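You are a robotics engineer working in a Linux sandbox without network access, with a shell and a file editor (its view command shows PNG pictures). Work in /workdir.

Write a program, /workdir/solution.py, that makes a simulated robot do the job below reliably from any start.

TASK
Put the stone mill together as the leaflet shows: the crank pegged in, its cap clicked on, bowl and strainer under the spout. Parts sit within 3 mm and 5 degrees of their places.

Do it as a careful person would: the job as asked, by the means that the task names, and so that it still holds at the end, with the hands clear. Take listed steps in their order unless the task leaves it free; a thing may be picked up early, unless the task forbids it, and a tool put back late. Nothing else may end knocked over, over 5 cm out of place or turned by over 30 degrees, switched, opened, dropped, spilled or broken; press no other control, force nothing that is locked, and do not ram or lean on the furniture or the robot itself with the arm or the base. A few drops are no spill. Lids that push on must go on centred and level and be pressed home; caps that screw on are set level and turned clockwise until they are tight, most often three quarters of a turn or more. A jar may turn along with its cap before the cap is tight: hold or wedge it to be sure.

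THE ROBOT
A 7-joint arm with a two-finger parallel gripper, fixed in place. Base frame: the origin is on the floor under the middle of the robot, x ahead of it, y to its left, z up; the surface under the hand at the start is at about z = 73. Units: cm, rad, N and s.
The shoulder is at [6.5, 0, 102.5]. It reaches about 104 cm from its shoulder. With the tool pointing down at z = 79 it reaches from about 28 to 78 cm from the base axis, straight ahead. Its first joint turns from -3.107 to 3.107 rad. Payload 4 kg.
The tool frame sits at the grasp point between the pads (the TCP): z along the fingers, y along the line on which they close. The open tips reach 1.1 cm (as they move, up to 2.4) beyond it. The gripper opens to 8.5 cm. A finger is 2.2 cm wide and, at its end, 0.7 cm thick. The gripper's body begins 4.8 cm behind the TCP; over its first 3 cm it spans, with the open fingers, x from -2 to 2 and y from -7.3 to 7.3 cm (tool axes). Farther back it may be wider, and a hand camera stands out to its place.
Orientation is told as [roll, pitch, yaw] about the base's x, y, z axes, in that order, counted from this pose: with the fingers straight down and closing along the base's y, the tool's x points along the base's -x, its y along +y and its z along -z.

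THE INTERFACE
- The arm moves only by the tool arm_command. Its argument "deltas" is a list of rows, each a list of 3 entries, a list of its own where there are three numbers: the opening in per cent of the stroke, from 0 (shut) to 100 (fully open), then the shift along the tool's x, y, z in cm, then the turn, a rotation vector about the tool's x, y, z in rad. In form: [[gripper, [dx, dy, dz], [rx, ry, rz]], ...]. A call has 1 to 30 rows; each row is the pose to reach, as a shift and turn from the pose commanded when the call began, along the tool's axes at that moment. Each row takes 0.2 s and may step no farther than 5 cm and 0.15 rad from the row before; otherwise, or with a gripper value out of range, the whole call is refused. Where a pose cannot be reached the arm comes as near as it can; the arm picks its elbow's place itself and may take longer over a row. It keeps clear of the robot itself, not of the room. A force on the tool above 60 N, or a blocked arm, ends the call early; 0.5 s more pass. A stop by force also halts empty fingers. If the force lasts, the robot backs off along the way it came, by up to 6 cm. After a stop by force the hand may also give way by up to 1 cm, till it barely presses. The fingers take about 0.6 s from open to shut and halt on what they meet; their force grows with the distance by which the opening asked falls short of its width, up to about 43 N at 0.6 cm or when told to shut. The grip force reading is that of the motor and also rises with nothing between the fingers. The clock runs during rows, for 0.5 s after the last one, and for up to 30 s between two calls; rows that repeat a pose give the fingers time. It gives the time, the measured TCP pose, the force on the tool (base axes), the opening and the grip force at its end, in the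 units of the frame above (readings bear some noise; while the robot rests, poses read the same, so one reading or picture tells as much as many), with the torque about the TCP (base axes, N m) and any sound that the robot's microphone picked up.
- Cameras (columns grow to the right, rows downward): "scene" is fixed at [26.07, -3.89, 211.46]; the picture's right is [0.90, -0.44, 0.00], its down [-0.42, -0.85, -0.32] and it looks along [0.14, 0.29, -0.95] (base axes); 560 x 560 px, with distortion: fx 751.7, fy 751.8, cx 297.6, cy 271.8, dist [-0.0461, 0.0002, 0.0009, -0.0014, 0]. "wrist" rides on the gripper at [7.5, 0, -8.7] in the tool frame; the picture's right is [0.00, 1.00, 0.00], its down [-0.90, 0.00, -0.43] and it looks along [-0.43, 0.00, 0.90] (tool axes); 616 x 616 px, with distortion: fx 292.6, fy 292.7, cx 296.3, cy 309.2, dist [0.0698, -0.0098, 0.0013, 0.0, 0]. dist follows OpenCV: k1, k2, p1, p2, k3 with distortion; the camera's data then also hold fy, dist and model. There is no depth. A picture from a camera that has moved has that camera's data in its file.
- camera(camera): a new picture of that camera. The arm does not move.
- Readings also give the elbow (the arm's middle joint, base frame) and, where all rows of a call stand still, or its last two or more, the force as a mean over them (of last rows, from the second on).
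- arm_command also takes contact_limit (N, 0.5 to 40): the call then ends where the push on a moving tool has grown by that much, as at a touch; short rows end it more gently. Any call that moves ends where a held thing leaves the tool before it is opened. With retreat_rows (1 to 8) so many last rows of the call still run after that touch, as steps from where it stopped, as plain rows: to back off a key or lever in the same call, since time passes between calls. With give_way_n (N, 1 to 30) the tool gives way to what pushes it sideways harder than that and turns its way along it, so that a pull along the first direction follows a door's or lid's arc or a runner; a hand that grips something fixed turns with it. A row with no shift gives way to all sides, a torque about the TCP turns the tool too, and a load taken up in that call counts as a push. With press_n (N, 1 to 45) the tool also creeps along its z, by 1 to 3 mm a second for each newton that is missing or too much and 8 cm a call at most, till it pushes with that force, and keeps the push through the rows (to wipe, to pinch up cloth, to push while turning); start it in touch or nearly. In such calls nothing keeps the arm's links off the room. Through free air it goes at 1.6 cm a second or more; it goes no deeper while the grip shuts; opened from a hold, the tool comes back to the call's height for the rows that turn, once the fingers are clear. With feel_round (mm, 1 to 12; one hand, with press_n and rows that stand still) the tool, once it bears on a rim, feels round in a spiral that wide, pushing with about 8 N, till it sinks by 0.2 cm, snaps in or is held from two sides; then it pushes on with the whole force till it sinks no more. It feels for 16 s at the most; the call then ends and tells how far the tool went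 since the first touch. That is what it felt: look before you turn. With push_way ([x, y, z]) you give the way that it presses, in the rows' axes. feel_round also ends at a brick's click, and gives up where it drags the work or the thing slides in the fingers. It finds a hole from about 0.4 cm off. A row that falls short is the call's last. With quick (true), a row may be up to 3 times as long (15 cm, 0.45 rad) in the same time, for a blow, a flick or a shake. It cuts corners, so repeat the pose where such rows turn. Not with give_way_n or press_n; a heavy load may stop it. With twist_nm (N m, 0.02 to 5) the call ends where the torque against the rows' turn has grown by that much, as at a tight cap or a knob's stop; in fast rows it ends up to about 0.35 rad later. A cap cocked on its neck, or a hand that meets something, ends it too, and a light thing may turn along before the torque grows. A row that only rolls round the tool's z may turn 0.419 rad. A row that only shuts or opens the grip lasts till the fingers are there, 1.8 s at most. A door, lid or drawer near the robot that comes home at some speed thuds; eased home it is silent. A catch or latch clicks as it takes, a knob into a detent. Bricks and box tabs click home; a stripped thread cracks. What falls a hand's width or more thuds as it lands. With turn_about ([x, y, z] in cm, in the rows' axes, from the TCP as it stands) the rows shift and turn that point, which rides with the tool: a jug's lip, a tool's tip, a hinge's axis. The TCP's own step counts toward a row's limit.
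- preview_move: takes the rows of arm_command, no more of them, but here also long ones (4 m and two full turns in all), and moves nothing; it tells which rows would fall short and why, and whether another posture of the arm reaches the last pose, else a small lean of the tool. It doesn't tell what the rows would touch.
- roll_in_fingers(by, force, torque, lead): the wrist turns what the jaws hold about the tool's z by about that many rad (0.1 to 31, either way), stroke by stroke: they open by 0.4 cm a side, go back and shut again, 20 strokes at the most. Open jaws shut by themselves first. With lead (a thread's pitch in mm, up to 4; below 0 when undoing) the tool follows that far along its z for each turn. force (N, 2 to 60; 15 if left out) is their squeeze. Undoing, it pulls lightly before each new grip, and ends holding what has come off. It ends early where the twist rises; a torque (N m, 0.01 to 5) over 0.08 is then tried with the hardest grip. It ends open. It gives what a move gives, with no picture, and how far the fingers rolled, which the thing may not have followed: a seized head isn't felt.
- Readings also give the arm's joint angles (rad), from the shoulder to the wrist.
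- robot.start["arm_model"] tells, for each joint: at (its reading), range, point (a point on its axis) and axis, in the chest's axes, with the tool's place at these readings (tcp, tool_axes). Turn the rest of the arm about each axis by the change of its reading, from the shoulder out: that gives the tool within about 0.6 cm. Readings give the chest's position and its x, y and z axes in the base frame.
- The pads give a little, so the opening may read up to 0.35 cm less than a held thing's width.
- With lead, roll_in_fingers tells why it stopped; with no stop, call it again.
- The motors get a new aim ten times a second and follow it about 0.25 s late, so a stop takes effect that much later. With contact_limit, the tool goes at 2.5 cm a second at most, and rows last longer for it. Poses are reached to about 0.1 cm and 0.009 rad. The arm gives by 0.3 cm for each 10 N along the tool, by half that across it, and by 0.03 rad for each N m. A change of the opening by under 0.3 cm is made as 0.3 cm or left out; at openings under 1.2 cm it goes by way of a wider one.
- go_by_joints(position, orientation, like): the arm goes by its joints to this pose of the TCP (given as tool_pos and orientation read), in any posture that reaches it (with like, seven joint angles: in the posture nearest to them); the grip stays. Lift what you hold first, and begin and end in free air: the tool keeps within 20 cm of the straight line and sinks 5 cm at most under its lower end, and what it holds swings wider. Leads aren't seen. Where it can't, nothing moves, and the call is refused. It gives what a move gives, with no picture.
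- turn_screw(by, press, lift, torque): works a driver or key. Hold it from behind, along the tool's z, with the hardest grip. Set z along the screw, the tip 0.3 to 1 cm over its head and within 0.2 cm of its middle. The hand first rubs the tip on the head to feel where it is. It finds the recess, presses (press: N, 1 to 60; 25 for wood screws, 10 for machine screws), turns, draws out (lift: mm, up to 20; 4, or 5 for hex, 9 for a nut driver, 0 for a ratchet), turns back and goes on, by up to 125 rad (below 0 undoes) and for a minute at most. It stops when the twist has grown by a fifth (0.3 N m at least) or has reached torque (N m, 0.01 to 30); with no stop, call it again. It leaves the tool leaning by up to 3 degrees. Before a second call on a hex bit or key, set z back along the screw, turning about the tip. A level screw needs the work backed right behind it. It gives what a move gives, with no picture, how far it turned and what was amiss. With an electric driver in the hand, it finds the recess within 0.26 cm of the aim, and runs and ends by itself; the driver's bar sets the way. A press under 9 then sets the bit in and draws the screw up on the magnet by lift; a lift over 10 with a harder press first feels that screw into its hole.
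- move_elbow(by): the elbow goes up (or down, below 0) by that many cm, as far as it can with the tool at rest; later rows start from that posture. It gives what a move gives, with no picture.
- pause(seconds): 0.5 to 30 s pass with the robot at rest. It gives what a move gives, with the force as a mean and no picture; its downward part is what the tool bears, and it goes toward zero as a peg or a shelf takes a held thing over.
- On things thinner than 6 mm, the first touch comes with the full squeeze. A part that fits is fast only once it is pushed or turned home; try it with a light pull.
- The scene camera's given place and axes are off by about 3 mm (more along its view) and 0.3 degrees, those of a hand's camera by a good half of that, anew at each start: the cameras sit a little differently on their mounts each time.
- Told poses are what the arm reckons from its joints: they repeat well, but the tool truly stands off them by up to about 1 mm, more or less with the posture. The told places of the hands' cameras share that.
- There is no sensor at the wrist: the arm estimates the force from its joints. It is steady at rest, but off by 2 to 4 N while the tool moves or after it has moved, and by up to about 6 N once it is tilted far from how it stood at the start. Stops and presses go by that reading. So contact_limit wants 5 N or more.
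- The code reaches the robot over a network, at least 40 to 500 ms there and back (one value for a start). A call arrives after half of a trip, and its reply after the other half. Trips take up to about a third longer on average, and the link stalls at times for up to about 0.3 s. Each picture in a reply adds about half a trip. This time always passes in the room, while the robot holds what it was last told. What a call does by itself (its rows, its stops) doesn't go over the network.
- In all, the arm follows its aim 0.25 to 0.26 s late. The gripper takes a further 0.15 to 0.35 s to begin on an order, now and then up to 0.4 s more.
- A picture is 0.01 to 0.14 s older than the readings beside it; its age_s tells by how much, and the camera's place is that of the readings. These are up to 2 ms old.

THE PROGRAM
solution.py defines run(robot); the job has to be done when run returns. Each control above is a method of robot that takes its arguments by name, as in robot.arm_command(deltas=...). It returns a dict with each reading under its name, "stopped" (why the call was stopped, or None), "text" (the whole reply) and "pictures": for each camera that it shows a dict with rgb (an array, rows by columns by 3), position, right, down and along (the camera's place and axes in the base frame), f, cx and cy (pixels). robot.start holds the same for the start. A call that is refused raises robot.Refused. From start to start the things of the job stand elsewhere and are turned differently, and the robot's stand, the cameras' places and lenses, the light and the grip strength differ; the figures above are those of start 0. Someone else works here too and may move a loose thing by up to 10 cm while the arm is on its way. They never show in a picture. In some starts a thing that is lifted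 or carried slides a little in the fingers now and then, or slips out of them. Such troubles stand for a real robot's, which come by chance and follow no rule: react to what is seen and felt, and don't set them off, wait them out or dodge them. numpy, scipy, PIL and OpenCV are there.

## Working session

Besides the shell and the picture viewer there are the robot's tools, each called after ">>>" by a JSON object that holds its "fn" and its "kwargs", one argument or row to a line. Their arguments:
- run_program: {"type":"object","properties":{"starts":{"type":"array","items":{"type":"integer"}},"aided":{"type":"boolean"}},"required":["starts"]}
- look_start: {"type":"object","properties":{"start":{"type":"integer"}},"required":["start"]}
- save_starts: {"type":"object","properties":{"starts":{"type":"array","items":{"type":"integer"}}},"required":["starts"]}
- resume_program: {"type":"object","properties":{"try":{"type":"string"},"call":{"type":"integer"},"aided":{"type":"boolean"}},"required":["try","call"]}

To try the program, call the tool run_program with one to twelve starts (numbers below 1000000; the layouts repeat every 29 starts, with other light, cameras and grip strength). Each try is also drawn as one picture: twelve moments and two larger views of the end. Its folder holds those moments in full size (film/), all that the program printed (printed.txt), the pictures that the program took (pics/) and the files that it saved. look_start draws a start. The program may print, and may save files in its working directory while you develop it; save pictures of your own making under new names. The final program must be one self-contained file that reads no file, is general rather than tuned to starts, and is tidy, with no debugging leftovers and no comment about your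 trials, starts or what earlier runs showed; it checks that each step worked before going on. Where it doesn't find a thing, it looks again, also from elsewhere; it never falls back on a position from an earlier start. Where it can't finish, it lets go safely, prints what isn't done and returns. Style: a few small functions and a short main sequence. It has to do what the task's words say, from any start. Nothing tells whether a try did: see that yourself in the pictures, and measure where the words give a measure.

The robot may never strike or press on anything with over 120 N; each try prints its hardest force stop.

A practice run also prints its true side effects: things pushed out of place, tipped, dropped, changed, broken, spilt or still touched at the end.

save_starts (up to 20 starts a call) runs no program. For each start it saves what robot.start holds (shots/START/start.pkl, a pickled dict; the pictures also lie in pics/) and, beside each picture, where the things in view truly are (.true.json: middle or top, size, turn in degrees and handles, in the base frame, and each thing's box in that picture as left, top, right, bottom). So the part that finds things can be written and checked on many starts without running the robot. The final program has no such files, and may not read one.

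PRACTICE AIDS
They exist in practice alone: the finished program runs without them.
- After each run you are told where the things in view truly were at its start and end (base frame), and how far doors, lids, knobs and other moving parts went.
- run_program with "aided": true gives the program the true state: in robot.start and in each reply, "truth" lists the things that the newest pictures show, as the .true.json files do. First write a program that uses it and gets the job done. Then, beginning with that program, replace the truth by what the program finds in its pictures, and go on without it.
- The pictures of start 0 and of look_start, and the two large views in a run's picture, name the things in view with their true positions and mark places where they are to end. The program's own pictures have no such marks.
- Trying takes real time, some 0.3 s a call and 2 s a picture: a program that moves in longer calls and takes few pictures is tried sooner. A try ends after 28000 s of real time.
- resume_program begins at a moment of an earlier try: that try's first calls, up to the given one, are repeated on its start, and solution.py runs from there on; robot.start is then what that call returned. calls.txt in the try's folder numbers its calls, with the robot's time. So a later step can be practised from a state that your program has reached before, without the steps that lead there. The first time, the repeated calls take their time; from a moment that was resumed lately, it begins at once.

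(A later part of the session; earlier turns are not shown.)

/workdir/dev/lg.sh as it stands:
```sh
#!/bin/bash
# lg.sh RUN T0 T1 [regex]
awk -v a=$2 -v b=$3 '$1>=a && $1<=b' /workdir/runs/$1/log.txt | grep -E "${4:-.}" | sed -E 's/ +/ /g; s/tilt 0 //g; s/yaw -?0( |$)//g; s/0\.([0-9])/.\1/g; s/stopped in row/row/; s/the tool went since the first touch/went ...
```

>>> {"fn": "run_program", "kwargs": {
  "starts": [71,72,73,74,75,76,77,78],
  "aided": true
}}

```text
start 71: the program ran to its end; ended at 1244 s after 516 calls; force stops 0; side effects: none; picture: runs/034_start71/film.png
truly, at the start (base frame, cm): mill bed middle [55.3, 29.9, 78.9], turned -49.0 degrees; bronze bush middle [38.1, 21.0, 74.1], turned -6.0 degrees; pivot pin middle [21.1, 33.5, 75.6], turned -43.0 degrees; upper millstone middle [43.6, 52.9, 75.7], turned -102.0 degrees; crank arm middle [41.8, 16.7, 74.0], turned -145.0 degrees; locking peg middle [28.5, 43.8, 75.1], turned -101.0 degrees; crank spindle middle [27.2, 27.7, 77.7], turned -43.0 degrees; crank grip middle [14.0, 30.9, 75.5], turned -155.0 degrees; bean hopper middle [30.2, 18.3, 75.3], turned 73.0 degrees; soy milk bowl middle [71.3, 2.5, 75.1], turned -41.0 degrees; strainer middle [52.0, 1.1, 74.4], turned 66.0 degrees; spindle cap middle [30.2, 35.1, 73.7], turned 73.0 degrees
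truly, at the end (base frame, cm): mill bed middle [55.3, 29.9, 78.9], turned -49.0 degrees; upper millstone middle [51.6, 34.1, 87.5], turned -49.0 degrees; crank arm middle [47.2, 39.1, 87.9], turned -48.0 degrees; locking peg middle [49.3, 36.7, 89.4], turned 100.0 degrees; crank grip middle [45.1, 41.5, 91.8], turned -64.0 degrees; bean hopper middle [53.3, 32.0, 91.3], turned 84.0 degrees; soy milk bowl middle [61.2, 23.0, 76.6], turned 33.0 degrees; strainer middle [62.2, 21.8, 78.2], turned -49.0 degrees; spindle cap middle [45.0, 41.5, 95.2], turned 71.0 degrees; peg block middle [26.0, 28.7, 74.2], turned -44.0 degrees; red cake box lid flap middle [20.5, 43.6, 73.1], turned to 0.0 degrees (shut 90.0, open 0.0); mill leaflet middle [76.8, 42.0, 86.3], turned -37.0 degrees; red cake box lid middle [13.7, 50.4, 73.1], turned to 0.0 degrees (shut 90.0, open 0.0); red cake box left lid wing middle [20.3, 56.6, 73.1], turned to 0.0 degrees (shut 90.0, open 0.0); red cake box right lid wing middle [7.5, 43.7, 73.1], turned to 0.0 degrees (shut 90.0, open 0.0)
truly, parts that move: red cake box lid flap turns from 90 (shut) to 0 (open) degrees: 0 at the start, 0 to 0 on the way, 0 at the end; red cake box right lid wing turns from 90 (shut) to 0 (open) degrees: 0 at the start, 0 to 0 on the way, 0 at the end; red cake box lid turns from 90 (shut) to 0 (open) degrees: 0 at the start, 0 to 0 on the way, 0 at the end; red cake box left lid wing turns from 90 (shut) to 0 (open) degrees: 0 at the start, 0 to 0 on the way, 0 at the end
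116 pin: injected slip
462 peg: injected slip
554 peg: it slipped out of the fingers
713 spindle: injected slip
819 grip: injected slip
936 cap: it is not where it was
1243 The mill is put together.

start 72: the program ran to its end; ended at 1319 s after 544 calls; force stops 0; side effects: none; picture: runs/034_start72/film.png
truly, at the start (base frame, cm): mill bed middle [49.1, 37.8, 78.9], turned -43.0 degrees; bronze bush middle [42.2, 22.3, 74.1], turned 178.0 degrees; pivot pin middle [26.6, 35.7, 75.6], turned -42.0 degrees; upper millstone middle [31.5, 56.1, 75.7], turned -121.0 degrees; crank arm middle [41.2, 12.2, 74.0], turned -100.0 degrees; locking peg middle [25.1, 27.8, 75.1], turned 166.0 degrees; crank spindle middle [32.8, 30.1, 77.7], turned -42.0 degrees; crank grip middle [44.6, 0.8, 75.5], turned 46.0 degrees; bean hopper middle [22.1, 21.1, 75.3], turned -148.0 degrees; soy milk bowl middle [71.0, 5.6, 75.1], turned -52.0 degrees; strainer middle [55.7, -0.6, 74.4], turned 58.0 degrees; spindle cap middle [18.3, 33.6, 73.7], turned -137.0 degrees; peg block middle [31.8, 31.0, 74.2], turned -42.0 degrees; red cake box lid flap middle [17.0, 47.1, 73.1], turned to 0.0 degrees (shut 90.0, open 0.0); red cake box lid middle [10.2, 53.9, 73.1], turned to 0.0 degrees (shut 90.0, open 0.0); red cake box right lid wing middle [3.9, 47.3, 73.1], turned to 0.0 degrees (shut 90.0, open 0.0)
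truly, at the end (base frame, cm): mill bed middle [49.1, 37.8, 78.9], turned -43.0 degrees; upper millstone middle [45.1, 41.6, 87.5], turned -41.0 degrees; crank arm middle [40.1, 46.2, 87.9], turned -43.0 degrees; locking peg middle [42.5, 44.0, 89.4], turned 166.0 degrees; crank grip middle [37.9, 48.3, 91.8], turned 105.0 degrees; bean hopper middle [47.2, 39.9, 91.3], turned -168.0 degrees; soy milk bowl middle [55.9, 31.8, 76.6], turned 49.0 degrees; strainer middle [57.0, 30.8, 78.2], turned -42.0 degrees; spindle cap middle [37.8, 48.3, 95.2], turned -136.0 degrees; peg block middle [31.7, 31.0, 74.2], turned -42.0 degrees; red cake box lid flap middle [17.0, 47.1, 73.1], turned to 0.0 degrees (shut 90.0, open 0.0); red cake box lid middle [10.2, 53.9, 73.1], turned to 0.0 degrees (shut 90.0, open 0.0); red cake box left lid wing middle [16.8, 60.1, 73.1], turned to 0.0 degrees (shut 90.0, open 0.0); red cake box right lid wing middle [3.9, 47.3, 73.1], turned to 0.0 degrees (shut 90.0, open 0.0); yellow mooncake middle [22.6, 69.7, 74.9], turned 6.0 degrees
truly, parts that move: red cake box lid flap turns from 90 (shut) to 0 (open) degrees: 0 at the start, 0 to 0 on the way, 0 at the end; red cake box lid turns from 90 (shut) to 0 (open) degrees: 0 at the start, 0 to 0 on the way, 0 at the end; red cake box right lid wing turns from 90 (shut) to 0 (open) degrees: 0 at the start, 0 to 0 on the way, 0 at the end; red cake box left lid wing turns from 90 (shut) to 0 (open) degrees: 0 at the start, 0 to 0 on the way, 0 at the end
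74 bush: injected slip
115 bush: the fingers did not close on it
180 bush: it is not where it was
369 stone: injected slip
497 crank: injected slip
777 spindle: injected slip
1135 strainer: it slipped out of the fingers
1203 strainer: it slipped out of the fingers
1319 The mill is put together.

start 73: the program ran to its end; ended at 1020 s after 445 calls; force stops 0; side effects: none; picture: runs/034_start73/film.png
truly, at the start (base frame, cm): mill bed middle [48.8, 37.9, 78.9], turned -51.0 degrees; bronze bush middle [16.8, 35.4, 74.1], turned 137.0 degrees; pivot pin middle [21.7, 42.8, 75.6], turned -49.0 degrees; upper millstone middle [36.7, 64.7, 75.7], turned 168.0 degrees; crank arm middle [35.2, 24.7, 74.0], turned -176.0 degrees; locking peg middle [27.8, 45.4, 75.1], turned -46.0 degrees; crank spindle middle [27.2, 36.4, 77.7], turned -49.0 degrees; crank grip middle [40.6, 12.9, 75.5], turned 121.0 degrees; bean hopper middle [5.6, 47.3, 75.6], turned 165.0 degrees; soy milk bowl middle [72.2, 17.4, 75.1], turned -65.0 degrees; strainer middle [61.1, 8.0, 74.4], turned -48.0 degrees; spindle cap middle [31.4, 52.8, 73.7], turned 57.0 degrees; peg block middle [26.3, 37.5, 74.2], turned -49.0 degrees
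truly, at the end (base frame, cm): mill bed middle [48.8, 37.8, 78.9], turned -51.0 degrees; upper millstone middle [45.5, 42.0, 87.5], turned -51.0 degrees; crank arm middle [41.3, 47.2, 87.9], turned -51.0 degrees; locking peg middle [39.9, 43.2, 83.8], turned -20.0 degrees; crank spindle middle [27.2, 36.4, 77.7], turned -49.0 degrees; crank grip middle [40.6, 12.9, 75.5], turned 121.0 degrees; bean hopper middle [5.6, 47.3, 75.6], turned 165.0 degrees; soy milk bowl middle [72.2, 17.4, 75.1], turned -65.0 degrees; strainer middle [61.1, 8.0, 74.4], turned -48.0 degrees; spindle cap middle [31.4, 52.8, 73.7], turned 57.0 degrees; peg block middle [26.3, 37.5, 74.2], turned -49.0 degrees; red cake box lid flap middle [9.5, 50.7, 73.1], turned to -0.0 degrees (shut 90.0, open 0.0)
truly, parts that move: red cake box lid flap turns from 90 (shut) to 0 (open) degrees: -0 at the start, -0 to -0 on the way, -0 at the end; red cake box left lid wing turns from 90 (shut) to 0 (open) degrees: 0 at the start, 0 to 0 on the way, 0 at the end; red cake box lid turns from 90 (shut) to 0 (open) degrees: -0 at the start, -0 to -0 on the way, -0 at the end; red cake box right lid wing turns from 90 (shut) to 0 (open) degrees: 0 at the start, 0 to 0 on the way, 0 at the end; red cake box left back ear turns from 90 (shut) to 0 (open) degrees: 0 at the start, 0 to 0 on the way, 0 at the end
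89 pin: these have been moved: block
302 crank: injected slip
480 crank: it slipped out of the fingers
701 peg: injected slip
762 peg: the fingers cannot get at it
832 peg: the fingers cannot get at it
894 peg: the fingers cannot get at it
957 peg: the fingers cannot get at it
1020 peg: the fingers cannot get at it
1020 Stopped, as dev: too many troubles. Not done: peg, spindle, grip, cap, hopper, bowl, strainer.

start 74: the program ran to its end; ended at 928 s after 449 calls; force stops 0; side effects: none; picture: runs/034_start74/film.png
truly, at the start (base frame, cm): mill bed middle [45.4, 36.8, 78.9], turned -35.0 degrees; bronze bush middle [35.1, 18.9, 74.1], turned -44.0 degrees; pivot pin middle [12.3, 44.6, 75.6], turned -48.0 degrees; upper millstone middle [28.2, 55.0, 75.7], turned 36.0 degrees; crank arm middle [28.3, 27.7, 74.0], turned -158.0 degrees; locking peg middle [27.2, 66.1, 75.1], turned 35.0 degrees; crank spindle middle [17.9, 38.4, 77.7], turned -48.0 degrees; crank grip middle [29.4, 18.4, 75.5], turned -88.0 degrees; bean hopper middle [16.8, 46.8, 75.3], turned 43.0 degrees; soy milk bowl middle [57.9, 9.3, 75.1], turned -30.0 degrees; strainer middle [48.4, 0.3, 74.4], turned -48.0 degrees; spindle cap middle [41.9, 18.1, 73.7], turned -55.0 degrees; peg block middle [17.0, 39.4, 74.2], turned -48.0 degrees; red cake box lid flap middle [9.9, 54.2, 73.1], turned to 0.0 degrees (shut 90.0, open 0.0); red cake box lid middle [3.1, 61.0, 73.1], turned to 0.0 degrees (shut 90.0, open 0.0); red cake box left lid wing middle [9.7, 67.2, 73.1], turned to 0.0 degrees (shut 90.0, open 0.0)
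truly, at the end (base frame, cm): mill bed middle [45.4, 36.8, 78.9], turned -35.0 degrees; upper millstone middle [40.8, 40.0, 87.5], turned -36.0 degrees; crank arm middle [35.4, 44.0, 87.9], turned -36.0 degrees; locking peg middle [38.0, 42.1, 89.4], turned 14.0 degrees; crank grip middle [32.9, 45.8, 91.8], turned -131.0 degrees; bean hopper middle [43.1, 38.4, 91.3], turned 53.0 degrees; soy milk bowl middle [52.8, 31.6, 76.6], turned 35.0 degrees; strainer middle [54.0, 30.7, 78.2], turned -35.0 degrees; spindle cap middle [32.8, 45.8, 95.2], turned -15.0 degrees; peg block middle [16.9, 39.5, 74.2], turned -48.0 degrees; red cake box lid flap middle [9.9, 54.2, 73.1], turned to 0.0 degrees (shut 90.0, open 0.0)
truly, parts that move: red cake box lid flap turns from 90 (shut) to 0 (open) degrees: 0 at the start, 0 to 0 on the way, 0 at the end; red cake box lid turns from 90 (shut) to 0 (open) degrees: 0 at the start, 0 to 0 on the way, 0 at the end; red cake box left lid wing turns from 90 (shut) to 0 (open) degrees: 0 at the start, 0 to 0 on the way, 0 at the end; red cake box right lid wing turns from 90 (shut) to 0 (open) degrees: 0 at the start, 0 to 0 on the way, 0 at the end
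69 bush: injected slip
179 stone: it is not where it was
411 spindle: injected slip
695 hopper: injected slip
803 bowl: injected slip
928 The mill is put together.

start 75: the program ran to its end; ended at 920 s after 425 calls; force stops 0; side effects: none; picture: runs/034_start75/film.png
truly, at the start (base frame, cm): mill bed middle [48.2, 42.1, 78.9], turned -53.0 degrees; bronze bush middle [7.5, 42.7, 74.1], turned -71.0 degrees; pivot pin middle [13.9, 49.4, 75.6], turned -58.0 degrees; upper millstone middle [24.9, 57.1, 75.7], turned -108.0 degrees; crank arm middle [40.1, 26.8, 74.0], turned -51.0 degrees; locking peg middle [37.7, 65.1, 75.1], turned 133.0 degrees; crank spindle middle [18.4, 42.3, 77.7], turned -58.0 degrees; crank grip middle [35.6, 20.8, 75.5], turned -27.0 degrees; bean hopper middle [30.5, 35.2, 75.3], turned -71.0 degrees; soy milk bowl middle [69.0, 27.1, 75.1], turned -79.0 degrees; strainer middle [55.1, 9.1, 74.4], turned -63.0 degrees; spindle cap middle [59.4, 21.4, 73.7], turned -150.0 degrees; peg block middle [17.7, 43.4, 74.2], turned -58.0 degrees; red cake box lid flap middle [13.4, 57.7, 73.1], turned to 0.0 degrees (shut 90.0, open 0.0); red cake box right lid wing middle [0.4, 57.9, 73.1], turned to 0.0 degrees (shut 90.0, open 0.0)
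truly, at the end (base frame, cm): mill bed middle [48.2, 42.1, 78.9], turned -53.0 degrees; upper millstone middle [44.8, 46.4, 87.5], turned -54.0 degrees; crank arm middle [40.8, 51.8, 87.9], turned -53.0 degrees; locking peg middle [42.7, 49.3, 89.4], turned 121.0 degrees; crank grip middle [38.9, 54.3, 91.8], turned 7.0 degrees; bean hopper middle [46.4, 44.2, 91.3], turned -119.0 degrees; soy milk bowl middle [53.6, 34.8, 76.6], turned -38.0 degrees; strainer middle [54.5, 33.6, 78.2], turned -53.0 degrees; spindle cap middle [38.9, 54.4, 95.2], turned -114.0 degrees; peg block middle [17.6, 43.5, 74.2], turned -58.0 degrees; red cake box lid flap middle [13.4, 57.7, 73.1], turned to 0.0 degrees (shut 90.0, open 0.0); mill leaflet middle [58.2, 66.2, 86.3], turned -49.0 degrees
truly, parts that move: red cake box lid flap turns from 90 (shut) to 0 (open) degrees: 0 at the start, 0 to 0 on the way, 0 at the end; red cake box right lid wing turns from 90 (shut) to 0 (open) degrees: 0 at the start, 0 to 0 on the way, 0 at the end; red cake box left lid wing turns from 90 (shut) to 0 (open) degrees: 0 at the start, 0 to 0 on the way, 0 at the end; red cake box lid turns from 90 (shut) to 0 (open) degrees: 0 at the start, 0 to 0 on the way, 0 at the end
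70 bush: injected slip
253 crank: injected slip
411 spindle: injected slip
823 strainer: injected slip
920 The mill is put together.

start 76: the program ran to its end; ended at 686 s after 212 calls; force stops 0; side effects: none; picture: runs/034_start76/film.png
truly, at the start (base frame, cm): mill bed middle [43.3, 50.8, 78.9], turned -56.0 degrees; bronze bush middle [25.2, 45.8, 74.1], turned -151.0 degrees; pivot pin middle [11.2, 51.5, 75.6], turned -45.0 degrees; upper millstone middle [26.6, 70.2, 75.7], turned -62.0 degrees; crank arm middle [38.0, 31.0, 74.0], turned 160.0 degrees; locking peg middle [11.2, 45.6, 75.1], turned -32.0 degrees; crank spindle middle [17.1, 45.5, 77.7], turned -45.0 degrees; crank grip middle [57.5, 27.3, 75.5], turned -44.0 degrees; bean hopper middle [13.8, 37.5, 75.3], turned -108.0 degrees; soy milk bowl middle [68.1, 32.7, 75.1], turned 108.0 degrees; strainer middle [49.4, 15.6, 74.4], turned 80.0 degrees; spindle cap middle [27.1, 33.2, 73.7], turned 150.0 degrees; peg block middle [16.1, 46.5, 74.2], turned -45.0 degrees; mill leaflet middle [63.9, 64.1, 86.3], turned -41.0 degrees
truly, at the end (base frame, cm): mill bed middle [43.3, 50.8, 78.9], turned -56.0 degrees; bronze bush middle [34.6, 52.8, 84.1], turned 116.0 degrees; pivot pin middle [11.2, 51.5, 75.6], turned -45.0 degrees; upper millstone middle [26.6, 70.2, 75.7], turned -62.0 degrees; crank arm middle [38.0, 31.0, 74.0], turned 160.0 degrees; locking peg middle [11.2, 45.6, 75.1], turned -32.0 degrees; crank spindle middle [17.1, 45.5, 77.7], turned -45.0 degrees; crank grip middle [57.5, 27.3, 75.5], turned -44.0 degrees; bean hopper middle [13.8, 37.5, 75.3], turned -108.0 degrees; soy milk bowl middle [68.1, 32.7, 75.1], turned 108.0 degrees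; strainer middle [49.4, 15.6, 74.4], turned 80.0 degrees; spindle cap middle [27.1, 33.2, 73.7], turned 150.0 degrees; mill leaflet middle [63.9, 64.1, 86.3], turned -41.0 degrees
truly, parts that move: red cake box lid flap turns from 90 (shut) to 0 (open) degrees: 0 at the start, 0 to 0 on the way, 0 at the end; red cake box lid turns from 90 (shut) to 0 (open) degrees: 0 at the start, 0 to 0 on the way, 0 at the end; red cake box right lid wing turns from 90 (shut) to 0 (open) degrees: 0 at the start, 0 to 0 on the way, 0 at the end; red cake box left lid wing turns from 90 (shut) to 0 (open) degrees: 0 at the start, 0 to 0 on the way, 0 at the end
72 bush: injected slip
178 bush: it is not where it was
298 bush: it is not where it was
407 bush: it is not where it was
563 bush: it is not where it was
685 Stopped, as the bush was not found again. Not done: bush, pin, stone, crank, peg, spindle, grip, cap, hopper, bowl, strainer.

start 77: the program ran to its end; ended at 331 s after 131 calls; force stops 0; side effects: sm runner on the floor; picture: runs/034_start77/film.png
truly, at the start (base frame, cm): mill bed middle [58.2, 41.8, 78.9], turned -44.0 degrees; bronze bush middle [50.1, 27.4, 74.1], turned 119.0 degrees; pivot pin middle [21.2, 50.9, 75.6], turned -45.0 degrees; upper millstone middle [34.2, 66.3, 75.7], turned -38.0 degrees; crank arm middle [28.9, 34.2, 74.0], turned -53.0 degrees; locking peg middle [39.2, 33.2, 75.1], turned 166.0 degrees; crank spindle middle [27.2, 45.0, 77.7], turned -45.0 degrees; crank grip middle [36.7, 46.3, 75.5], turned 159.0 degrees; bean hopper middle [39.9, 21.1, 75.3], turned 38.0 degrees; soy milk bowl middle [77.3, 26.8, 75.1], turned 23.0 degrees; strainer middle [52.5, 13.8, 74.4], turned 49.0 degrees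; spindle cap middle [36.6, 54.2, 73.7], turned -106.0 degrees; peg block middle [26.2, 46.0, 74.2], turned -45.0 degrees; red cake box lid flap middle [17.0, 61.2, 73.1], turned to 0.0 degrees (shut 90.0, open 0.0)
truly, at the end (base frame, cm): mill bed middle [58.2, 41.8, 78.9], turned -44.0 degrees; bronze bush middle [54.3, 45.6, 84.5], turned 118.0 degrees; pivot pin middle [54.2, 45.6, 85.6], turned -81.0 degrees; crank arm middle [28.9, 34.2, 74.0], turned -53.0 degrees; locking peg middle [39.2, 33.2, 75.1], turned 166.0 degrees; crank spindle middle [27.2, 45.0, 77.7], turned -44.0 degrees; crank grip middle [36.5, 46.6, 75.5], turned -179.0 degrees; bean hopper middle [39.9, 21.1, 75.3], turned 38.0 degrees; soy milk bowl middle [77.3, 26.8, 75.1], turned 23.0 degrees; strainer middle [52.5, 13.8, 74.4], turned 49.0 degrees; spindle cap middle [33.6, 54.8, 73.7], turned -97.0 degrees; mill leaflet middle [64.1, 70.2, 86.3], turned -43.0 degrees; peg block middle [26.2, 46.0, 74.2], turned -44.0 degrees
truly, parts that move: red cake box lid flap turns from 90 (shut) to 0 (open) degrees: 0 at the start, -0.4 to 0 on the way, -0.4 at the end; red cake box right lid wing turns from 90 (shut) to 0 (open) degrees: 0 at the start, 0 to 0 on the way, 0 at the end; red cake box lid turns from 90 (shut) to 0 (open) degrees: 0 at the start, 0 to 0 on the way, 0 at the end; red cake box left lid wing turns from 90 (shut) to 0 (open) degrees: 0 at the start, 0 to 0 on the way, -0 at the end
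57 bush: it is not where it was
209 stone: injected slip
330 Stopped, as the stone was not found again. Not done: stone, crank, peg, spindle, grip, cap, hopper, bowl, strainer.

start 78: the program ran to its end; ended at 257 s after 99 calls; force stops 0; side effects: none; picture: runs/034_start78/film.png
truly, at the start (base frame, cm): mill bed middle [44.0, 41.2, 78.9], turned -45.0 degrees; bronze bush middle [48.4, 53.9, 74.1], turned 160.0 degrees; pivot pin middle [14.7, 47.9, 75.6], turned -45.0 degrees; upper millstone middle [31.7, 63.2, 75.7], turned 175.0 degrees; crank arm middle [10.4, 44.4, 74.0], turned -45.0 degrees; locking peg middle [6.5, 41.4, 75.1], turned -66.0 degrees; crank spindle middle [20.6, 42.0, 77.7], turned -45.0 degrees; crank grip middle [15.6, 37.2, 75.5], turned -170.0 degrees; bean hopper middle [29.1, 35.2, 75.3], turned 179.0 degrees; soy milk bowl middle [64.0, 10.0, 75.1], turned -98.0 degrees; strainer middle [34.6, 21.6, 74.4], turned -171.0 degrees; spindle cap middle [49.6, 11.4, 73.7], turned -35.0 degrees; peg block middle [19.6, 43.0, 74.2], turned -45.0 degrees
truly, at the end (base frame, cm): mill bed middle [44.0, 41.2, 78.9], turned -45.0 degrees; bronze bush middle [40.2, 45.2, 84.5], turned 155.0 degrees; pivot pin middle [22.0, 49.0, 73.5], turned -104.0 degrees; upper millstone middle [31.7, 63.2, 75.7], turned 175.0 degrees; crank arm middle [10.4, 44.4, 74.0], turned -45.0 degrees; locking peg middle [6.5, 41.4, 75.1], turned -66.0 degrees; crank spindle middle [20.6, 42.0, 77.7], turned -45.0 degrees; crank grip middle [15.6, 37.2, 75.5], turned -170.0 degrees; bean hopper middle [29.1, 35.2, 75.3], turned 179.0 degrees; soy milk bowl middle [64.0, 10.0, 75.1], turned -98.0 degrees; strainer middle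 [34.6, 21.6, 74.4], turned -171.0 degrees; spindle cap middle [49.6, 11.4, 73.7], turned -35.0 degrees; peg block middle [19.6, 43.0, 74.2], turned -45.0 degrees; red cake box lid flap middle [13.4, 57.7, 73.1], turned to 0.0 degrees (shut 90.0, open 0.0); red cake box lid middle [6.6, 64.5, 73.1], turned to 0.0 degrees (shut 90.0, open 0.0); red cake box left lid wing middle [13.2, 70.7, 73.1], turned to 0.0 degrees (shut 90.0, open 0.0)
truly, parts that move: red cake box lid flap turns from 90 (shut) to 0 (open) degrees: 0 at the start, 0 to 0 on the way, 0 at the end; red cake box left lid wing turns from 90 (shut) to 0 (open) degrees: 0 at the start, 0 to 0 on the way, 0 at the end; red cake box right lid wing turns from 90 (shut) to 0 (open) degrees: 0 at the start, 0 to 0 on the way, 0 at the end; red cake box lid turns from 90 (shut) to 0 (open) degrees: 0 at the start, 0 to 0 on the way, 0 at the end
118 pin: injected slip
234 pin: the fingers met something
241 pin: the arm was stopped on its way
246 pin: the arm was stopped on its way
251 pin: the arm was stopped on its way
257 pin: the arm was stopped on its way
257 Stopped, as dev: too many troubles. Not done: pin, stone, crank, peg, spindle, grip, cap, hopper, bowl, strainer.
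```

```bash
cd /workdir; ls; wc -l src/*; W=200 dev/lg.sh 034_start78 190 262 | head -120
```

```text
__pycache__
dev
pics
runs
shots
solution.py
src
start0
  148 src/a_geometry.py
  150 src/b_things.py
  175 src/c_vision.py
  153 src/d_arm.py
  349 src/e_bench.py
  242 src/f_plan.py
  516 src/g_steps.py
 1733 total
 200 hover pin (22.02 47.86 73.01 yaw 7.7 tilt .3) .01 moved .22 err [ .02 -1.15 1.71] tilt 90
 200 detect pin (24.07 48.30 73.51 yaw 172.1 tilt 9.0) .45 err [0. .05 .01] tilt 90
 200 plan pin 6.69 lean 22 w 1.00 target (24.00 53.00 73.01 yaw 18.0 tilt .0) shift None q [ 1.24 .7 -.01 1.62 .01 .82 -.02]
 214 hover pin (24.13 48.72 73.51 yaw -178.7 tilt 9.0) .35 moved .43 err [-.01 .2 0. ] tilt 90
 214 detect pin (24.90 48.22 73.48 yaw -7.1 tilt 9.1) .39 err [ .79 -.16 -.02] tilt 90
 214 plan pin 6.83 lean 23 w 1.00 target (24.00 53.00 73.01 yaw 18.0 tilt .0) shift None q [ 1.39 .86 -.18 1.52 .63 .99 .87]
 226 hover pin (24.88 48.59 73.47 yaw 175.7 tilt 9.1) .37 moved .37 err [ .73 .02 -.03] tilt 90
 226 detect pin (24.72 48.23 73.51 yaw 166.9 tilt 9.0) .38 err [ .63 -.08 .01] tilt 90
 232 ! ['out of reach, approached as far as the arm can: row 8 (row 8: joint 6 at its end (1 is at the shoulder); short by .2 cm and .10 rad)'] F [ .9 -.2 -.1] z 79.0 w 2.60
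 234 ## pin: the fingers met something
 237 ! ['out of reach, approached as far as the arm can: row 2 (row 2: joint 6 at its end (1 is at the shoulder); short by .7 cm and .01 rad)'] F [-.3 -1.3 -.6] z 81.8 w 3.96
 241 ! ['out of reach, approached as far as the arm can: row 1 (row 1: joint 6 at its end (1 is at the shoulder); short by .9 cm and .0 rad)'] F [ .8 -2.4 -1.3] z 83.3 w 8.52
 241 ## pin: the arm was stopped on its way
 243 ! ['out of reach, approached as far as the arm can: row 1 (row 1: joint 6 at its end (1 is at the shoulder); short by .5 cm and .0 rad)'] F [-.7 -2.8 -2.8] z 84.3 w 8.52
 246 ! ['out of reach, approached as far as the arm can: row 1 (row 1: joint 6 at its end (1 is at the shoulder); short by 1.1 cm and .01 rad)'] F [-.2 -1.3 -.5] z 85.8 w 8.52
 246 ## pin: the arm was stopped on its way
 249 ! ['out of reach, approached as far as the arm can: row 1 (row 1: joint 6 at its end (1 is at the shoulder); short by .5 cm and .01 rad)'] F [ .5 -1.1 -1.5] z 86.9 w 8.52
 251 ! ['out of reach, approached as far as the arm can: row 1 (row 1: joint 6 at its end (1 is at the shoulder); short by 1.4 cm and .01 rad)'] F [-.1 -.2 -.7] z 87.8 w 8.52
 251 ## pin: the arm was stopped on its way
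 254 ! ['out of reach, approached as far as the arm can: row 1 (row 1: joint 6 at its end (1 is at the shoulder); short by .8 cm and .01 rad)'] F [ .7 -3.1 -2.4] z 88.7 w 8.52
 257 ! ['out of reach, approached as far as the arm can: row 1 (row 1: joint 6 at its end (1 is at the shoulder); short by 1.7 cm and .01 rad)'] F [ .2 -2.6 -1.1] z 89.9 w 8.52
 257 ## pin: the arm was stopped on its way
 257 ## Stopped, as dev: too many troubles. Not done: pin, stone, crank, peg, spindle, grip, cap, hopper, bowl, strainer.
 257 cpu 53.71
```

```bash
cd /workdir; cat src/a_geometry.py src/b_things.py src/d_arm.py
```

```text
"""Puts the stone mill together in the order of its leaflet. Units: cm, rad, N."""
import re
from collections import Counter, defaultdict, namedtuple
from contextlib import suppress
from functools import cached_property, lru_cache

import cv2
import numpy as np
from scipy import ndimage
from scipy.spatial import KDTree
from scipy.spatial.transform import Rotation

X, Y, UP = np.eye(3)
TABLE = 73.0


# ---------------------------------------------------------------- geometry

def unit(v):
    return v / (np.linalg.norm(v, axis=-1, keepdims=True) + 1e-12)


def spin(vector):
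    return Rotation.from_rotvec(vector).as_matrix()


def turn_of(matrix):
    return Rotation.from_matrix(matrix).as_rotvec()


def heading(angle):
    return np.array([np.cos(angle), np.sin(angle), 0.0])


def wrap(angle):
    return (angle + np.pi) % (2 * np.pi) - np.pi


def around(count):
    return np.arange(count) * 2 * np.pi / count


def spread(points, count):
    """So many of the points, each as far as can be from those before it."""
    chosen = [points[KDTree(points).query(points.mean(0))[1]]]
    while len(chosen) < count:
        chosen.append(points[KDTree(chosen).query(points)[0].argmax()])
    return np.array(chosen)


class Pose:
    """A frame. pose(points) maps points out of it, a * b chains, pose + v shifts."""

    def __init__(self, p=(0, 0, 0), R=np.eye(3)):
        self.p, self.R = np.array(p, float), np.array(R, float)

    def __call__(self, points):
        return np.asarray(points, float) @ self.R.T + self.p

    def __mul__(self, other):
        return Pose(self(other.p), self.R @ other.R)

    def __add__(self, shift):
        return Pose(self.p + shift, self.R)

    def inv(self):
        return Pose(-self.R.T @ self.p, self.R.T)

    def nudged(self, step):
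        return Pose(self.p + step[:3], spin(step[3:]) @ self.R)

    def turned(self, vector, about):
        return Pose(about + spin(vector) @ (self.p - about), spin(vector) @ self.R)

    @property
    def yaw(self):
        return np.arctan2(self.R[1, 0], self.R[0, 0])

    @property
    def tilt(self):
        return np.arccos(np.clip(self.R[2, 2], -1, 1))


def upright(p, yaw=0.0):
    return Pose(p, spin(UP * yaw))


def hand(p, yaw, lean=0.0):
    """Tool pose, fingers down, with the camera side toward yaw and the tips leaning to it."""
    return Pose(p, spin(UP * yaw) @ np.diag([1.0, -1, -1]) @ spin(Y * lean))


FACETS = np.array([heading(a) * np.cos(e) + UP * np.sin(e) for a in around(16)
                   for e in np.radians([-55, -27, 0, 27, 55])] + [UP, -UP])


class Solid:
    """A convex piece: its corner points, and planes that enclose them."""

    def __init__(self, points, colour=None):
        self.points, self.colour = np.array(points, float), colour
        self.bounds = (self.points @ FACETS.T).max(0)
        self.middle = (self.points.max(0) + self.points.min(0)) / 2
        self.radius = np.linalg.norm(self.points - self.middle, axis=1).max()

    def stretch(self, start, rays, margin=0.0):
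        """Where each line start + t * ray enters and leaves the solid, swollen by the margin."""
        slope = rays @ FACETS.T + 1e-9
        meet = (self.bounds + margin - start @ FACETS.T) / slope
        return np.where(slope < 0, meet, -np.inf).max(-1), np.where(slope > 0, meet, np.inf).min(-1)

    def hides(self, eye, points, margin):
        """Which points lie behind the solid as seen from the eye."""
        rays = points - eye
        hidden = np.linalg.norm(np.cross(unit(rays), self.middle - eye), axis=1) < self.radius + margin
        if hidden.any():
            enter, leave = self.stretch(eye, rays[hidden], margin)
            hidden[hidden] = enter.clip(0) < leave.clip(None, 1)
        return hidden

    def filling(self, spacing):
        """A lattice of points that fills the solid."""
        axes = [np.linspace(a, b, int((b - a) / spacing) + 2) for a, b in zip(self.points.min(0), self.points.max(0))]
        points = np.stack(np.meshgrid(*axes), -1).reshape(-1, 3)
        return points[(points @ FACETS.T - self.bounds).max(1) < 0.01]


def ring(radius, z, x=0.0, y=0.0, count=64):
    a = around(count)
    return np.c_[x + radius * np.cos(a), y + radius * np.sin(a), np.full(count, z)]


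def lathe(colour, *profile):
    return Solid(np.vstack([ring(r, z) for r, z in profile]), colour)


def pit(radius, z, x=0.0):
    """The dark mouth of a hole in a top face, or in the bottom face if z is 0."""
    return Solid(np.vstack([ring(radius, z + out if z else -out, x) for out in (0.03, 0.04)]), "dark")


def slab(colour, x0, x1, half, z0, z1, corner=0.15, bevel=0.1):
    levels = ((z0, bevel), (z0 + bevel, 0), (z1 - bevel, 0), (z1, bevel))
    return Solid(np.vstack([ring(corner - cut, z, x, y, 12) for z, cut in levels
                            for x in (x0 + corner, x1 - corner)
                            for y in (corner - half, half - corner)]), colour)


# ---------------------------------------------------------------- the things

Shape = namedtuple("Shape", "solids marks", defaults=[()])

# Each thing stands on z = 0 of its frame. Marks are the rims of holes and steps.
SHAPES = {
    "bed": Shape([slab("wood", -9.5, 20.5, 8.8, 0, 2, 1, 0.15),
                  lathe("grey", (8.05, 7.8), (8.35, 8.1), (8.35, 11), (7.95, 11.4)),
                  lathe("grey", (4.98, 11), (4.98, 11.8)),
                  slab("grey", 7, 11.6, 1.73, 9, 11.4, 0.3, 0.2)],
                 [ring(4.98, 11.8), ring(1.05, 11.8), ring(2.5, 2, 14.7),
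                  slab(None, -9.45, 20.45, 8.75, 1.95, 1.95, 1, 0).points]),
    "block": Shape([slab("wood", -9, 9, 2.5, 0, 2.4, 0.4), pit(1.2, 2.4, 6.4)], [ring(0.45, 2.4, -2.8)]),
    "bush": Shape([lathe("bronze", (0.9, 0), (1, 0.1), (1, 2.1), (0.9, 2.2))],
                  [ring(0.6, 0), ring(0.6, 2.2)]),
    "pin": Shape([lathe("steel", (0.4, 0), (0.5, 0.1), (0.5, 4.3), (0.4, 4.4)),
                  lathe("grey", (0.4, -0.01), (0.4, 0)), lathe("grey", (0.4, 4.4), (0.4, 4.41))]),
    "stone": Shape([lathe("grey", (4.85, 0), (5, 0.15), (5, 5.2), (4.8, 5.4)),
                    pit(1.2, 5.4, 2.7), pit(0.44, 5.4, -3.55), pit(1.2, 0, 2.7), pit(1.1, 0)],
                   [np.array([[-4.9, y, z] for y in (-1.03, 1.03) for z in (2.2, 4.25)])]),
    "crank": Shape([slab("pale", -4.4, 1.77, 1.3, 0, 1.95, 0.25), slab("pale", 1.4, 4.4, 0.97, 0, 1.95)],
                   [ring(0.72, 1.95, -3), ring(0.5, 1.95, 3.17)]),
    "peg": Shape([lathe("red", (0.3, 0), (0.38, 0.08), (0.38, 3.08)),
                  lathe("red", (0.79, 3.08), (0.79, 4.1), (0.62, 4.28))]),
    "spindle": Shape([lathe("pale", (0.5, 0), (0.6, 0.1), (0.6, 1.8)),
                      lathe("pale", (1, 1.8), (1, 2.25)),
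                      lathe("pale", (0.6, 2.25), (0.6, 8), (0.5, 8.1))]),
    "grip": Shape([lathe("red", (1.12, 0), (1.3, 0.18), (1.3, 4.82), (1.12, 5))],
                  [ring(0.79, 0), ring(0.79, 5)]),
    "cap": Shape([lathe("pale", (1.09, 0), (1.09, 1.28), (0.88, 1.5)), pit(0.63, 0)]),
    "hopper": Shape([lathe("pale", (1.08, 0), (1.08, 1.2)),
                     lathe("pale", (1.48, 1.2), (2.69, 3.6), (2.69, 4.6))], [ring(2.4, 4.6)]),
    "bowl": Shape([lathe("blue", (2.3, 0), (3.95, 2.2), (4.35, 4.2))]),
    "strainer": Shape([lathe("steel", (1.8, 0), (3.5, 2), (3.5, 2.1)),
                       lathe("steel", (4.56, 2.05), (4.56, 2.19)),
                       slab("pale", 4.35, 7.55, 0.8, 2.07, 2.95)], [ring(3.6, 2.19)]),
}
ROUND = ("bush", "pin", "peg", "spindle", "grip", "cap", "hopper", "bowl")
DISHES = ("bowl", "strainer")
REVERSIBLE = ("bush", "pin", "grip", "crank")

# The ways a thing can rest on a flat top, as turns in degrees about its x and y.
RESTS = {"stone": [(0, 0), (180, 0)], "crank": [(0, 0), (90, 0), (0, -90)],
         "bush": [(0, 0), (0, 90)], "pin": [(0, 0), (0, 90)], "grip": [(0, 0), (0, 90)],
         "peg": [(0, 0), (0, 82), (0, 180)], "spindle": [(0, 0), (0, 94)],
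         "cap": [(0, 0), (0, 90), (0, 180)], "hopper": [(0, 0), (0, 25), (0, 66), (0, 88), (0, 180)],
         "bowl": [(0, 0), (0, 180)], "strainer": [(0, 0), (0, 20), (0, 173)]}

# The things in the order in which they are best found, and the block's holes for some of them.
THINGS = ("bed", "block", "strainer", "stone", "bowl", "crank", "hopper", "spindle", "grip", "bush", "cap", "peg", "pin")
HOMES = {"pin": Pose([-7, 0, 0.4]), "spindle": Pose([1.4, 0, 0.6]), "hopper": Pose([6.4, 0, 1.2])}

# How the crank hangs in its socket once it is let go.
SAG = Pose(UP * -0.08).turned(-0.02 * Y, np.array([1.77, 0, 1]))

Part = namedtuple("Part", "name parent place depth width tips waist way", defaults=[None, -UP])

# In the leaflet's order. place: in the parent's frame. depth: how far the part goes in, along way.
# width: between the fingers. tips: how high over the part's foot they end. waist: where to hold it to turn it over.
PARTS = [
    Part("bush", "bed", Pose([0, 0, 10.4]), 1.4, 2.0, 1.55, 1.25),
    Part("pin", "bush", Pose(), 2.2, 1.0, 2.6, 2.4),
    Part("stone", "bed", Pose([0, 0, 11.8]), 3.0, 7.2, 3.2),
    Part("crank", "stone", Pose([-6.72, 0, 2.27]) * SAG, 2.7, 2.6, 0.35, 0.97, X),
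    Part("peg", "stone", Pose([-3.55, 0, 2.5]), 2.9, 1.58, 3.25, 3.6),
    Part("spindle", "crank", Pose([-3, 0, 0.1]), 1.85, 1.2, 4.4, 4.6),
    Part("grip", "spindle", Pose([0, 0, 2.28]), 5.85, 2.6, 2.4, 2.5),
    Part("cap", "spindle", Pose([0, 0, 7.35]), 0.8, 2.18, 0.35, 1.0),
    Part("hopper", "stone", Pose([2.7, 0, 4.2]), 1.2, 5.38, 2.9, 4.1),
    Part("bowl", "bed", Pose([14.7, 0, 1.55]), 0.5, 0.4, 2.4),
    Part("strainer", "bowl", Pose([0, 0, 2.2]), 2.1, 1.6, 1.7),
]
PART = {part.name: part for part in PARTS}

# Parts that could leave their places again, each with the later part that hides or locks it.
UNSECURED = {"strainer": None, "bowl": "strainer", "hopper": None, "grip": "cap", "spindle": "grip",
             "peg": None, "crank": "peg", "pin": "stone", "bush": "pin"}

# The stone is held with one finger in its feed hole. The other is across the stone, or here on the near rim.
STONE_BY_RIM = PART["stone"]._replace(width=1.8, tips=3.6)


@lru_cache(None)
def corners(name):
    return np.vstack([solid.points for solid in SHAPES[name].solids])


def middle(name):
    return (corners(name).max(0) + corners(name).min(0)) / 2


def coloured(name, pose):
    """The solids of a thing whose colours can be relied on. The pin mirrors things, and gleams only on top."""
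    solids = SHAPES[name].solids
    return solids if name != "pin" else solids[1:] if abs(pose.R[2, 2]) > 0.7 else solids[:1]


@lru_cache(None)
def resting_poses(name):
    """The thing in each way that it can rest on z = 0, with its middle over the origin."""
    poses = [Pose(R=spin(np.radians([*rest, 0]))) for rest in RESTS.get(name, [(0, 0)])]
    return [pose + -np.r_[pose(middle(name))[:2], pose(corners(name))[:, 2].min()] for pose in poses]


def directions(name, rest, count):
    """The turns about the vertical that make a difference to a thing that rests so."""
    return around(1 if name in ROUND and abs(rest.R[2, 2]) > 0.999 else count)


def equivalents(name, pose, flips=False):
    """The poses in which a thing fills the same space as in this one."""
    poses = [pose, pose * Pose().turned(np.pi * X, middle(name))][:1 + (flips and name in REVERSIBLE)]
    if name not in ROUND:
        return poses
    return [each * upright([0, 0, 0], np.arctan2(each.R[2, 1], each.R[2, 0]) + yaw)
            for each in poses for yaw in around(24)]


def tip_reach(width):
    """How far the finger tips stand beyond the TCP at this opening."""
    return 2.4 - 1.3 * (width / 8.5) ** 2


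@lru_cache(None)
def gripper(width):
    """Solids in the tool frame: the two pads, the linkage, the body and the camera."""
    tip = tip_reach(width)
    face = np.vstack([ring(0.49, 0, x, tip - 0.49, 16)[:, :2] for x in (-0.61, 0.61)]
                     + [[[-1.1, tip - 3.75], [1.1, tip - 3.75]]])
    pads = [Solid([[x, side * (width / 2 + y), z] for x, z in face for y in (0, 0.66)])
            for side in (-1, 1)]
    knuckle = [(0.5, 1.9), (0.85, 1.9), (3.1, 4.9), (3.1, 5.6), (0.5, 5.6)]
    links = [Solid([[x, side * (width / 2 + y), tip - back] for x in (-1.35, 1.35)
                    for y, back in knuckle]) for side in (-1, 1)]
    links += [Solid([[x, side * y, z] for x in (-2, 2) for y, z in
                     ((width / 2 + 0.3, tip - 4), (width / 2 + 3.1, tip - 5), (6.3, -7), (0.6, -7))])
              for side in (-1, 1)]
    return pads + links + [slab(None, -2, 2, 4, -8, -4.8),
                           lathe(None, (4.4, -36), (4.4, -8.5)),
                           slab(None, 4, 10.2, 2, -14, -8.3), slab(None, 4, 8.2, 4.8, -18, -14.5)]


@lru_cache(None)
def gripper_points(width):
    """Points all over the gripper: those of the pads, of the linkage and body, and of the wrist and camera."""
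    solids = gripper(width)
    return [np.vstack([np.vstack([spread(solid.points, 12), solid.filling(spacing)]) for solid in group])
            for group, spacing in ((solids[:2], 0.8), (solids[2:7], 1.3), (solids[7:], 2.0))]


# ---------------------------------------------------------------- the arm

SHOULDER = np.array([6.0, 0.0, 102.5])
UPPER_ARM, FOREARM, HAND = 42.08, 31.43, 31.0
LONGEST_SPAN = 72.9
TOOL_AT_ZERO = np.diag([-1.0, 1, -1])
OPEN = 8.5
MAST_AZIMUTH = 1.15  # Farther left than this, an upright upper arm would meet the head of the robot's mast.


class Trouble(Exception):
    """A step did not go as it should."""


class Failure(Exception):
    """The job cannot be finished."""


def span_to(tool):
    return np.linalg.norm(tool(-HAND * UP) - SHOULDER)


def posture(tool):
    """Joint angles that reach this pose with the elbow up, or None."""
    wrist, span = tool(-HAND * UP) - SHOULDER, span_to(tool)
    if not 26 < span < LONGEST_SPAN:
        return None
    base = np.arctan2(wrist[1], wrist[0])
    elbow = np.arccos((span ** 2 - UPPER_ARM ** 2 - FOREARM ** 2) / (2 * UPPER_ARM * FOREARM))
    lift = np.arccos(wrist[2] / span) - np.arctan2(FOREARM * np.sin(elbow), UPPER_ARM + FOREARM * np.cos(elbow))
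    R = (spin(UP * base) @ spin(Y * (lift + elbow))).T @ tool.R
    roll, bend, twist = np.arctan2(R[1, 2], R[0, 2]), np.arccos(R[2, 2]), np.arctan2(R[2, 1], R[2, 0])
    if bend > 1.95 or abs(roll) > 2.0 or abs(twist) > 2.85 or base > MAST_AZIMUTH + 0.05 and -0.05 < lift < 0.42:
        return None
    return [base, lift, 0.0, elbow, -roll, bend, twist]


def within_reach(tool):
    """The same TCP, with the wrist leaned toward the shoulder as far as that needs."""
    across = unit(np.cross(tool.p - SHOULDER, UP))
    for _ in range(200):
        if span_to(tool) < LONGEST_SPAN:
            break
        tool = tool.turned(across * 0.004, tool.p)
    return tool


def to_polar(tool):
    """Radius, azimuth, height, lean (two numbers) and twist of the tool about the arm's base."""
    x, y, _ = tool.p - SHOULDER
    azimuth = np.arctan2(y, x)
    R = spin(-UP * azimuth) @ tool.R
    lean = unit(np.cross(-UP, R[:, 2])) * np.arccos(np.clip(-R[2, 2], -1, 1))
    return np.array([np.hypot(x, y), azimuth, tool.p[2], lean[0], lean[1], Pose(R=spin(-lean) @ R).yaw])


def from_polar(radius, azimuth, z, lean_x, lean_y, twist):
    R = spin(UP * azimuth) @ spin([lean_x, lean_y, 0]) @ hand([0, 0, 0], twist).R
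    return Pose(SHOULDER * X + radius * heading(azimuth) + UP * z, R)


def between(start, goal, stride):
    """Poses on the straight way from start to goal, the goal included."""
    step = np.r_[goal.p - start.p, turn_of(goal.R @ start.R.T)]
    count = int(max(np.linalg.norm(step[:3]) / stride, np.linalg.norm(step[3:]) / 0.11)) + 1
    return [start.nudged(step * k / count) for k in range(1, count + 1)]


def eye_of(picture):
    axes = np.array([picture["right"], picture["down"], picture["along"]]).T
    return Pose(picture["position"], spin(turn_of(axes)))


class Arm:
    """Moves the tool to poses in the base frame.

    held: the pose of the part in the fingers, if there is one. clicked: whether something was heard to snap home.
    """

    def __init__(self, robot):
        self.robot, self.opening, self.held, self.clicked = robot, OPEN, None, False
        self.note(robot.start)
        self.mount = self.told_mount = self.pose.inv() * eye_of(robot.start["pictures"]["wrist"])

    def listen(self, reply):
        self.clicked |= bool(re.search("heard.*(snap|click)", reply["text"]))

    def note(self, reply):
        self.pose = Pose(reply["tool_pos"], Rotation.from_euler("xyz", reply["orientation"]).as_matrix() @ TOOL_AT_ZERO)
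        self.width, self.reply = reply["grip_width"], reply
        self.listen(reply)
        if self.held and self.slipped():
            raise Trouble("it slipped out of the fingers")

    def slipped(self):
        return "left the tool" in str(self.reply["stopped"]) or self.width < 0.1

    def send(self, poses, **options):
        rows = [[float(self.opening / OPEN * 100), step.p.tolist(), turn_of(step.R).tolist()]
                for step in (self.pose.inv() * pose for pose in poses)]
        self.note(self.robot.arm_command(deltas=rows, **options))

    def follow(self, poses, **options):
        """Runs through the poses and tells whether the arm got to the last one."""
        while poses:
            rows = between(self.pose, poses[0], 4.5) + poses[1:]
            rows, poses = rows[:29], rows[29:]
            self.send(rows + rows[-1:], **options)
            if self.reply["stopped"] or np.linalg.norm(self.pose.p - rows[-1].p) > 1.5:
                return False
        return True

    def line(self, goal, stride=2.0, **options):
        return self.follow(between(self.pose, goal, stride), **options)

    def press(self, way, force, poses=()):
        poses = [self.pose, *poses]
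        self.send(poses + poses[-1:] * 7, press_n=force, push_way=(way @ self.pose.R).tolist())

    def twisted(self):
        """Whether the wrist has flipped over, which leaves its joints little room."""
        roll, bend = self.reply["joint angles"][4:6]
        return bend < 0 or abs(roll) > 2.3

    def raise_elbow(self):
        """Brings the elbow back up if it has drifted aside."""
        if abs(wrap(self.reply["joint angles"][2])) > 0.6:
            with suppress(self.robot.Refused):
                self.note(self.robot.move_elbow(by=10))

    def swing(self, goal):
        """Goes to a pose in free air by the joints, with the elbow up."""
        angles = Rotation.from_matrix(goal.R @ TOOL_AT_ZERO).as_euler("xyz")
        self.note(self.robot.go_by_joints(position=goal.p.tolist(), orientation=angles.tolist(),
                                          like=[float(a) for a in posture(goal)]))

    def grip(self, opening):
        self.opening = min(opening, OPEN)
        if opening:
            self.held = None
        self.send([self.pose] * 2)

    def picture(self):
        reply = self.robot.camera(camera="wrist")
        self.listen(reply)
        picture = reply["pictures"]["wrist"]
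        self.pose = eye_of(picture) * self.told_mount.inv()
        return picture

    def look(self):
        return View(self.picture(), self.pose, self.mount, self.width)
```

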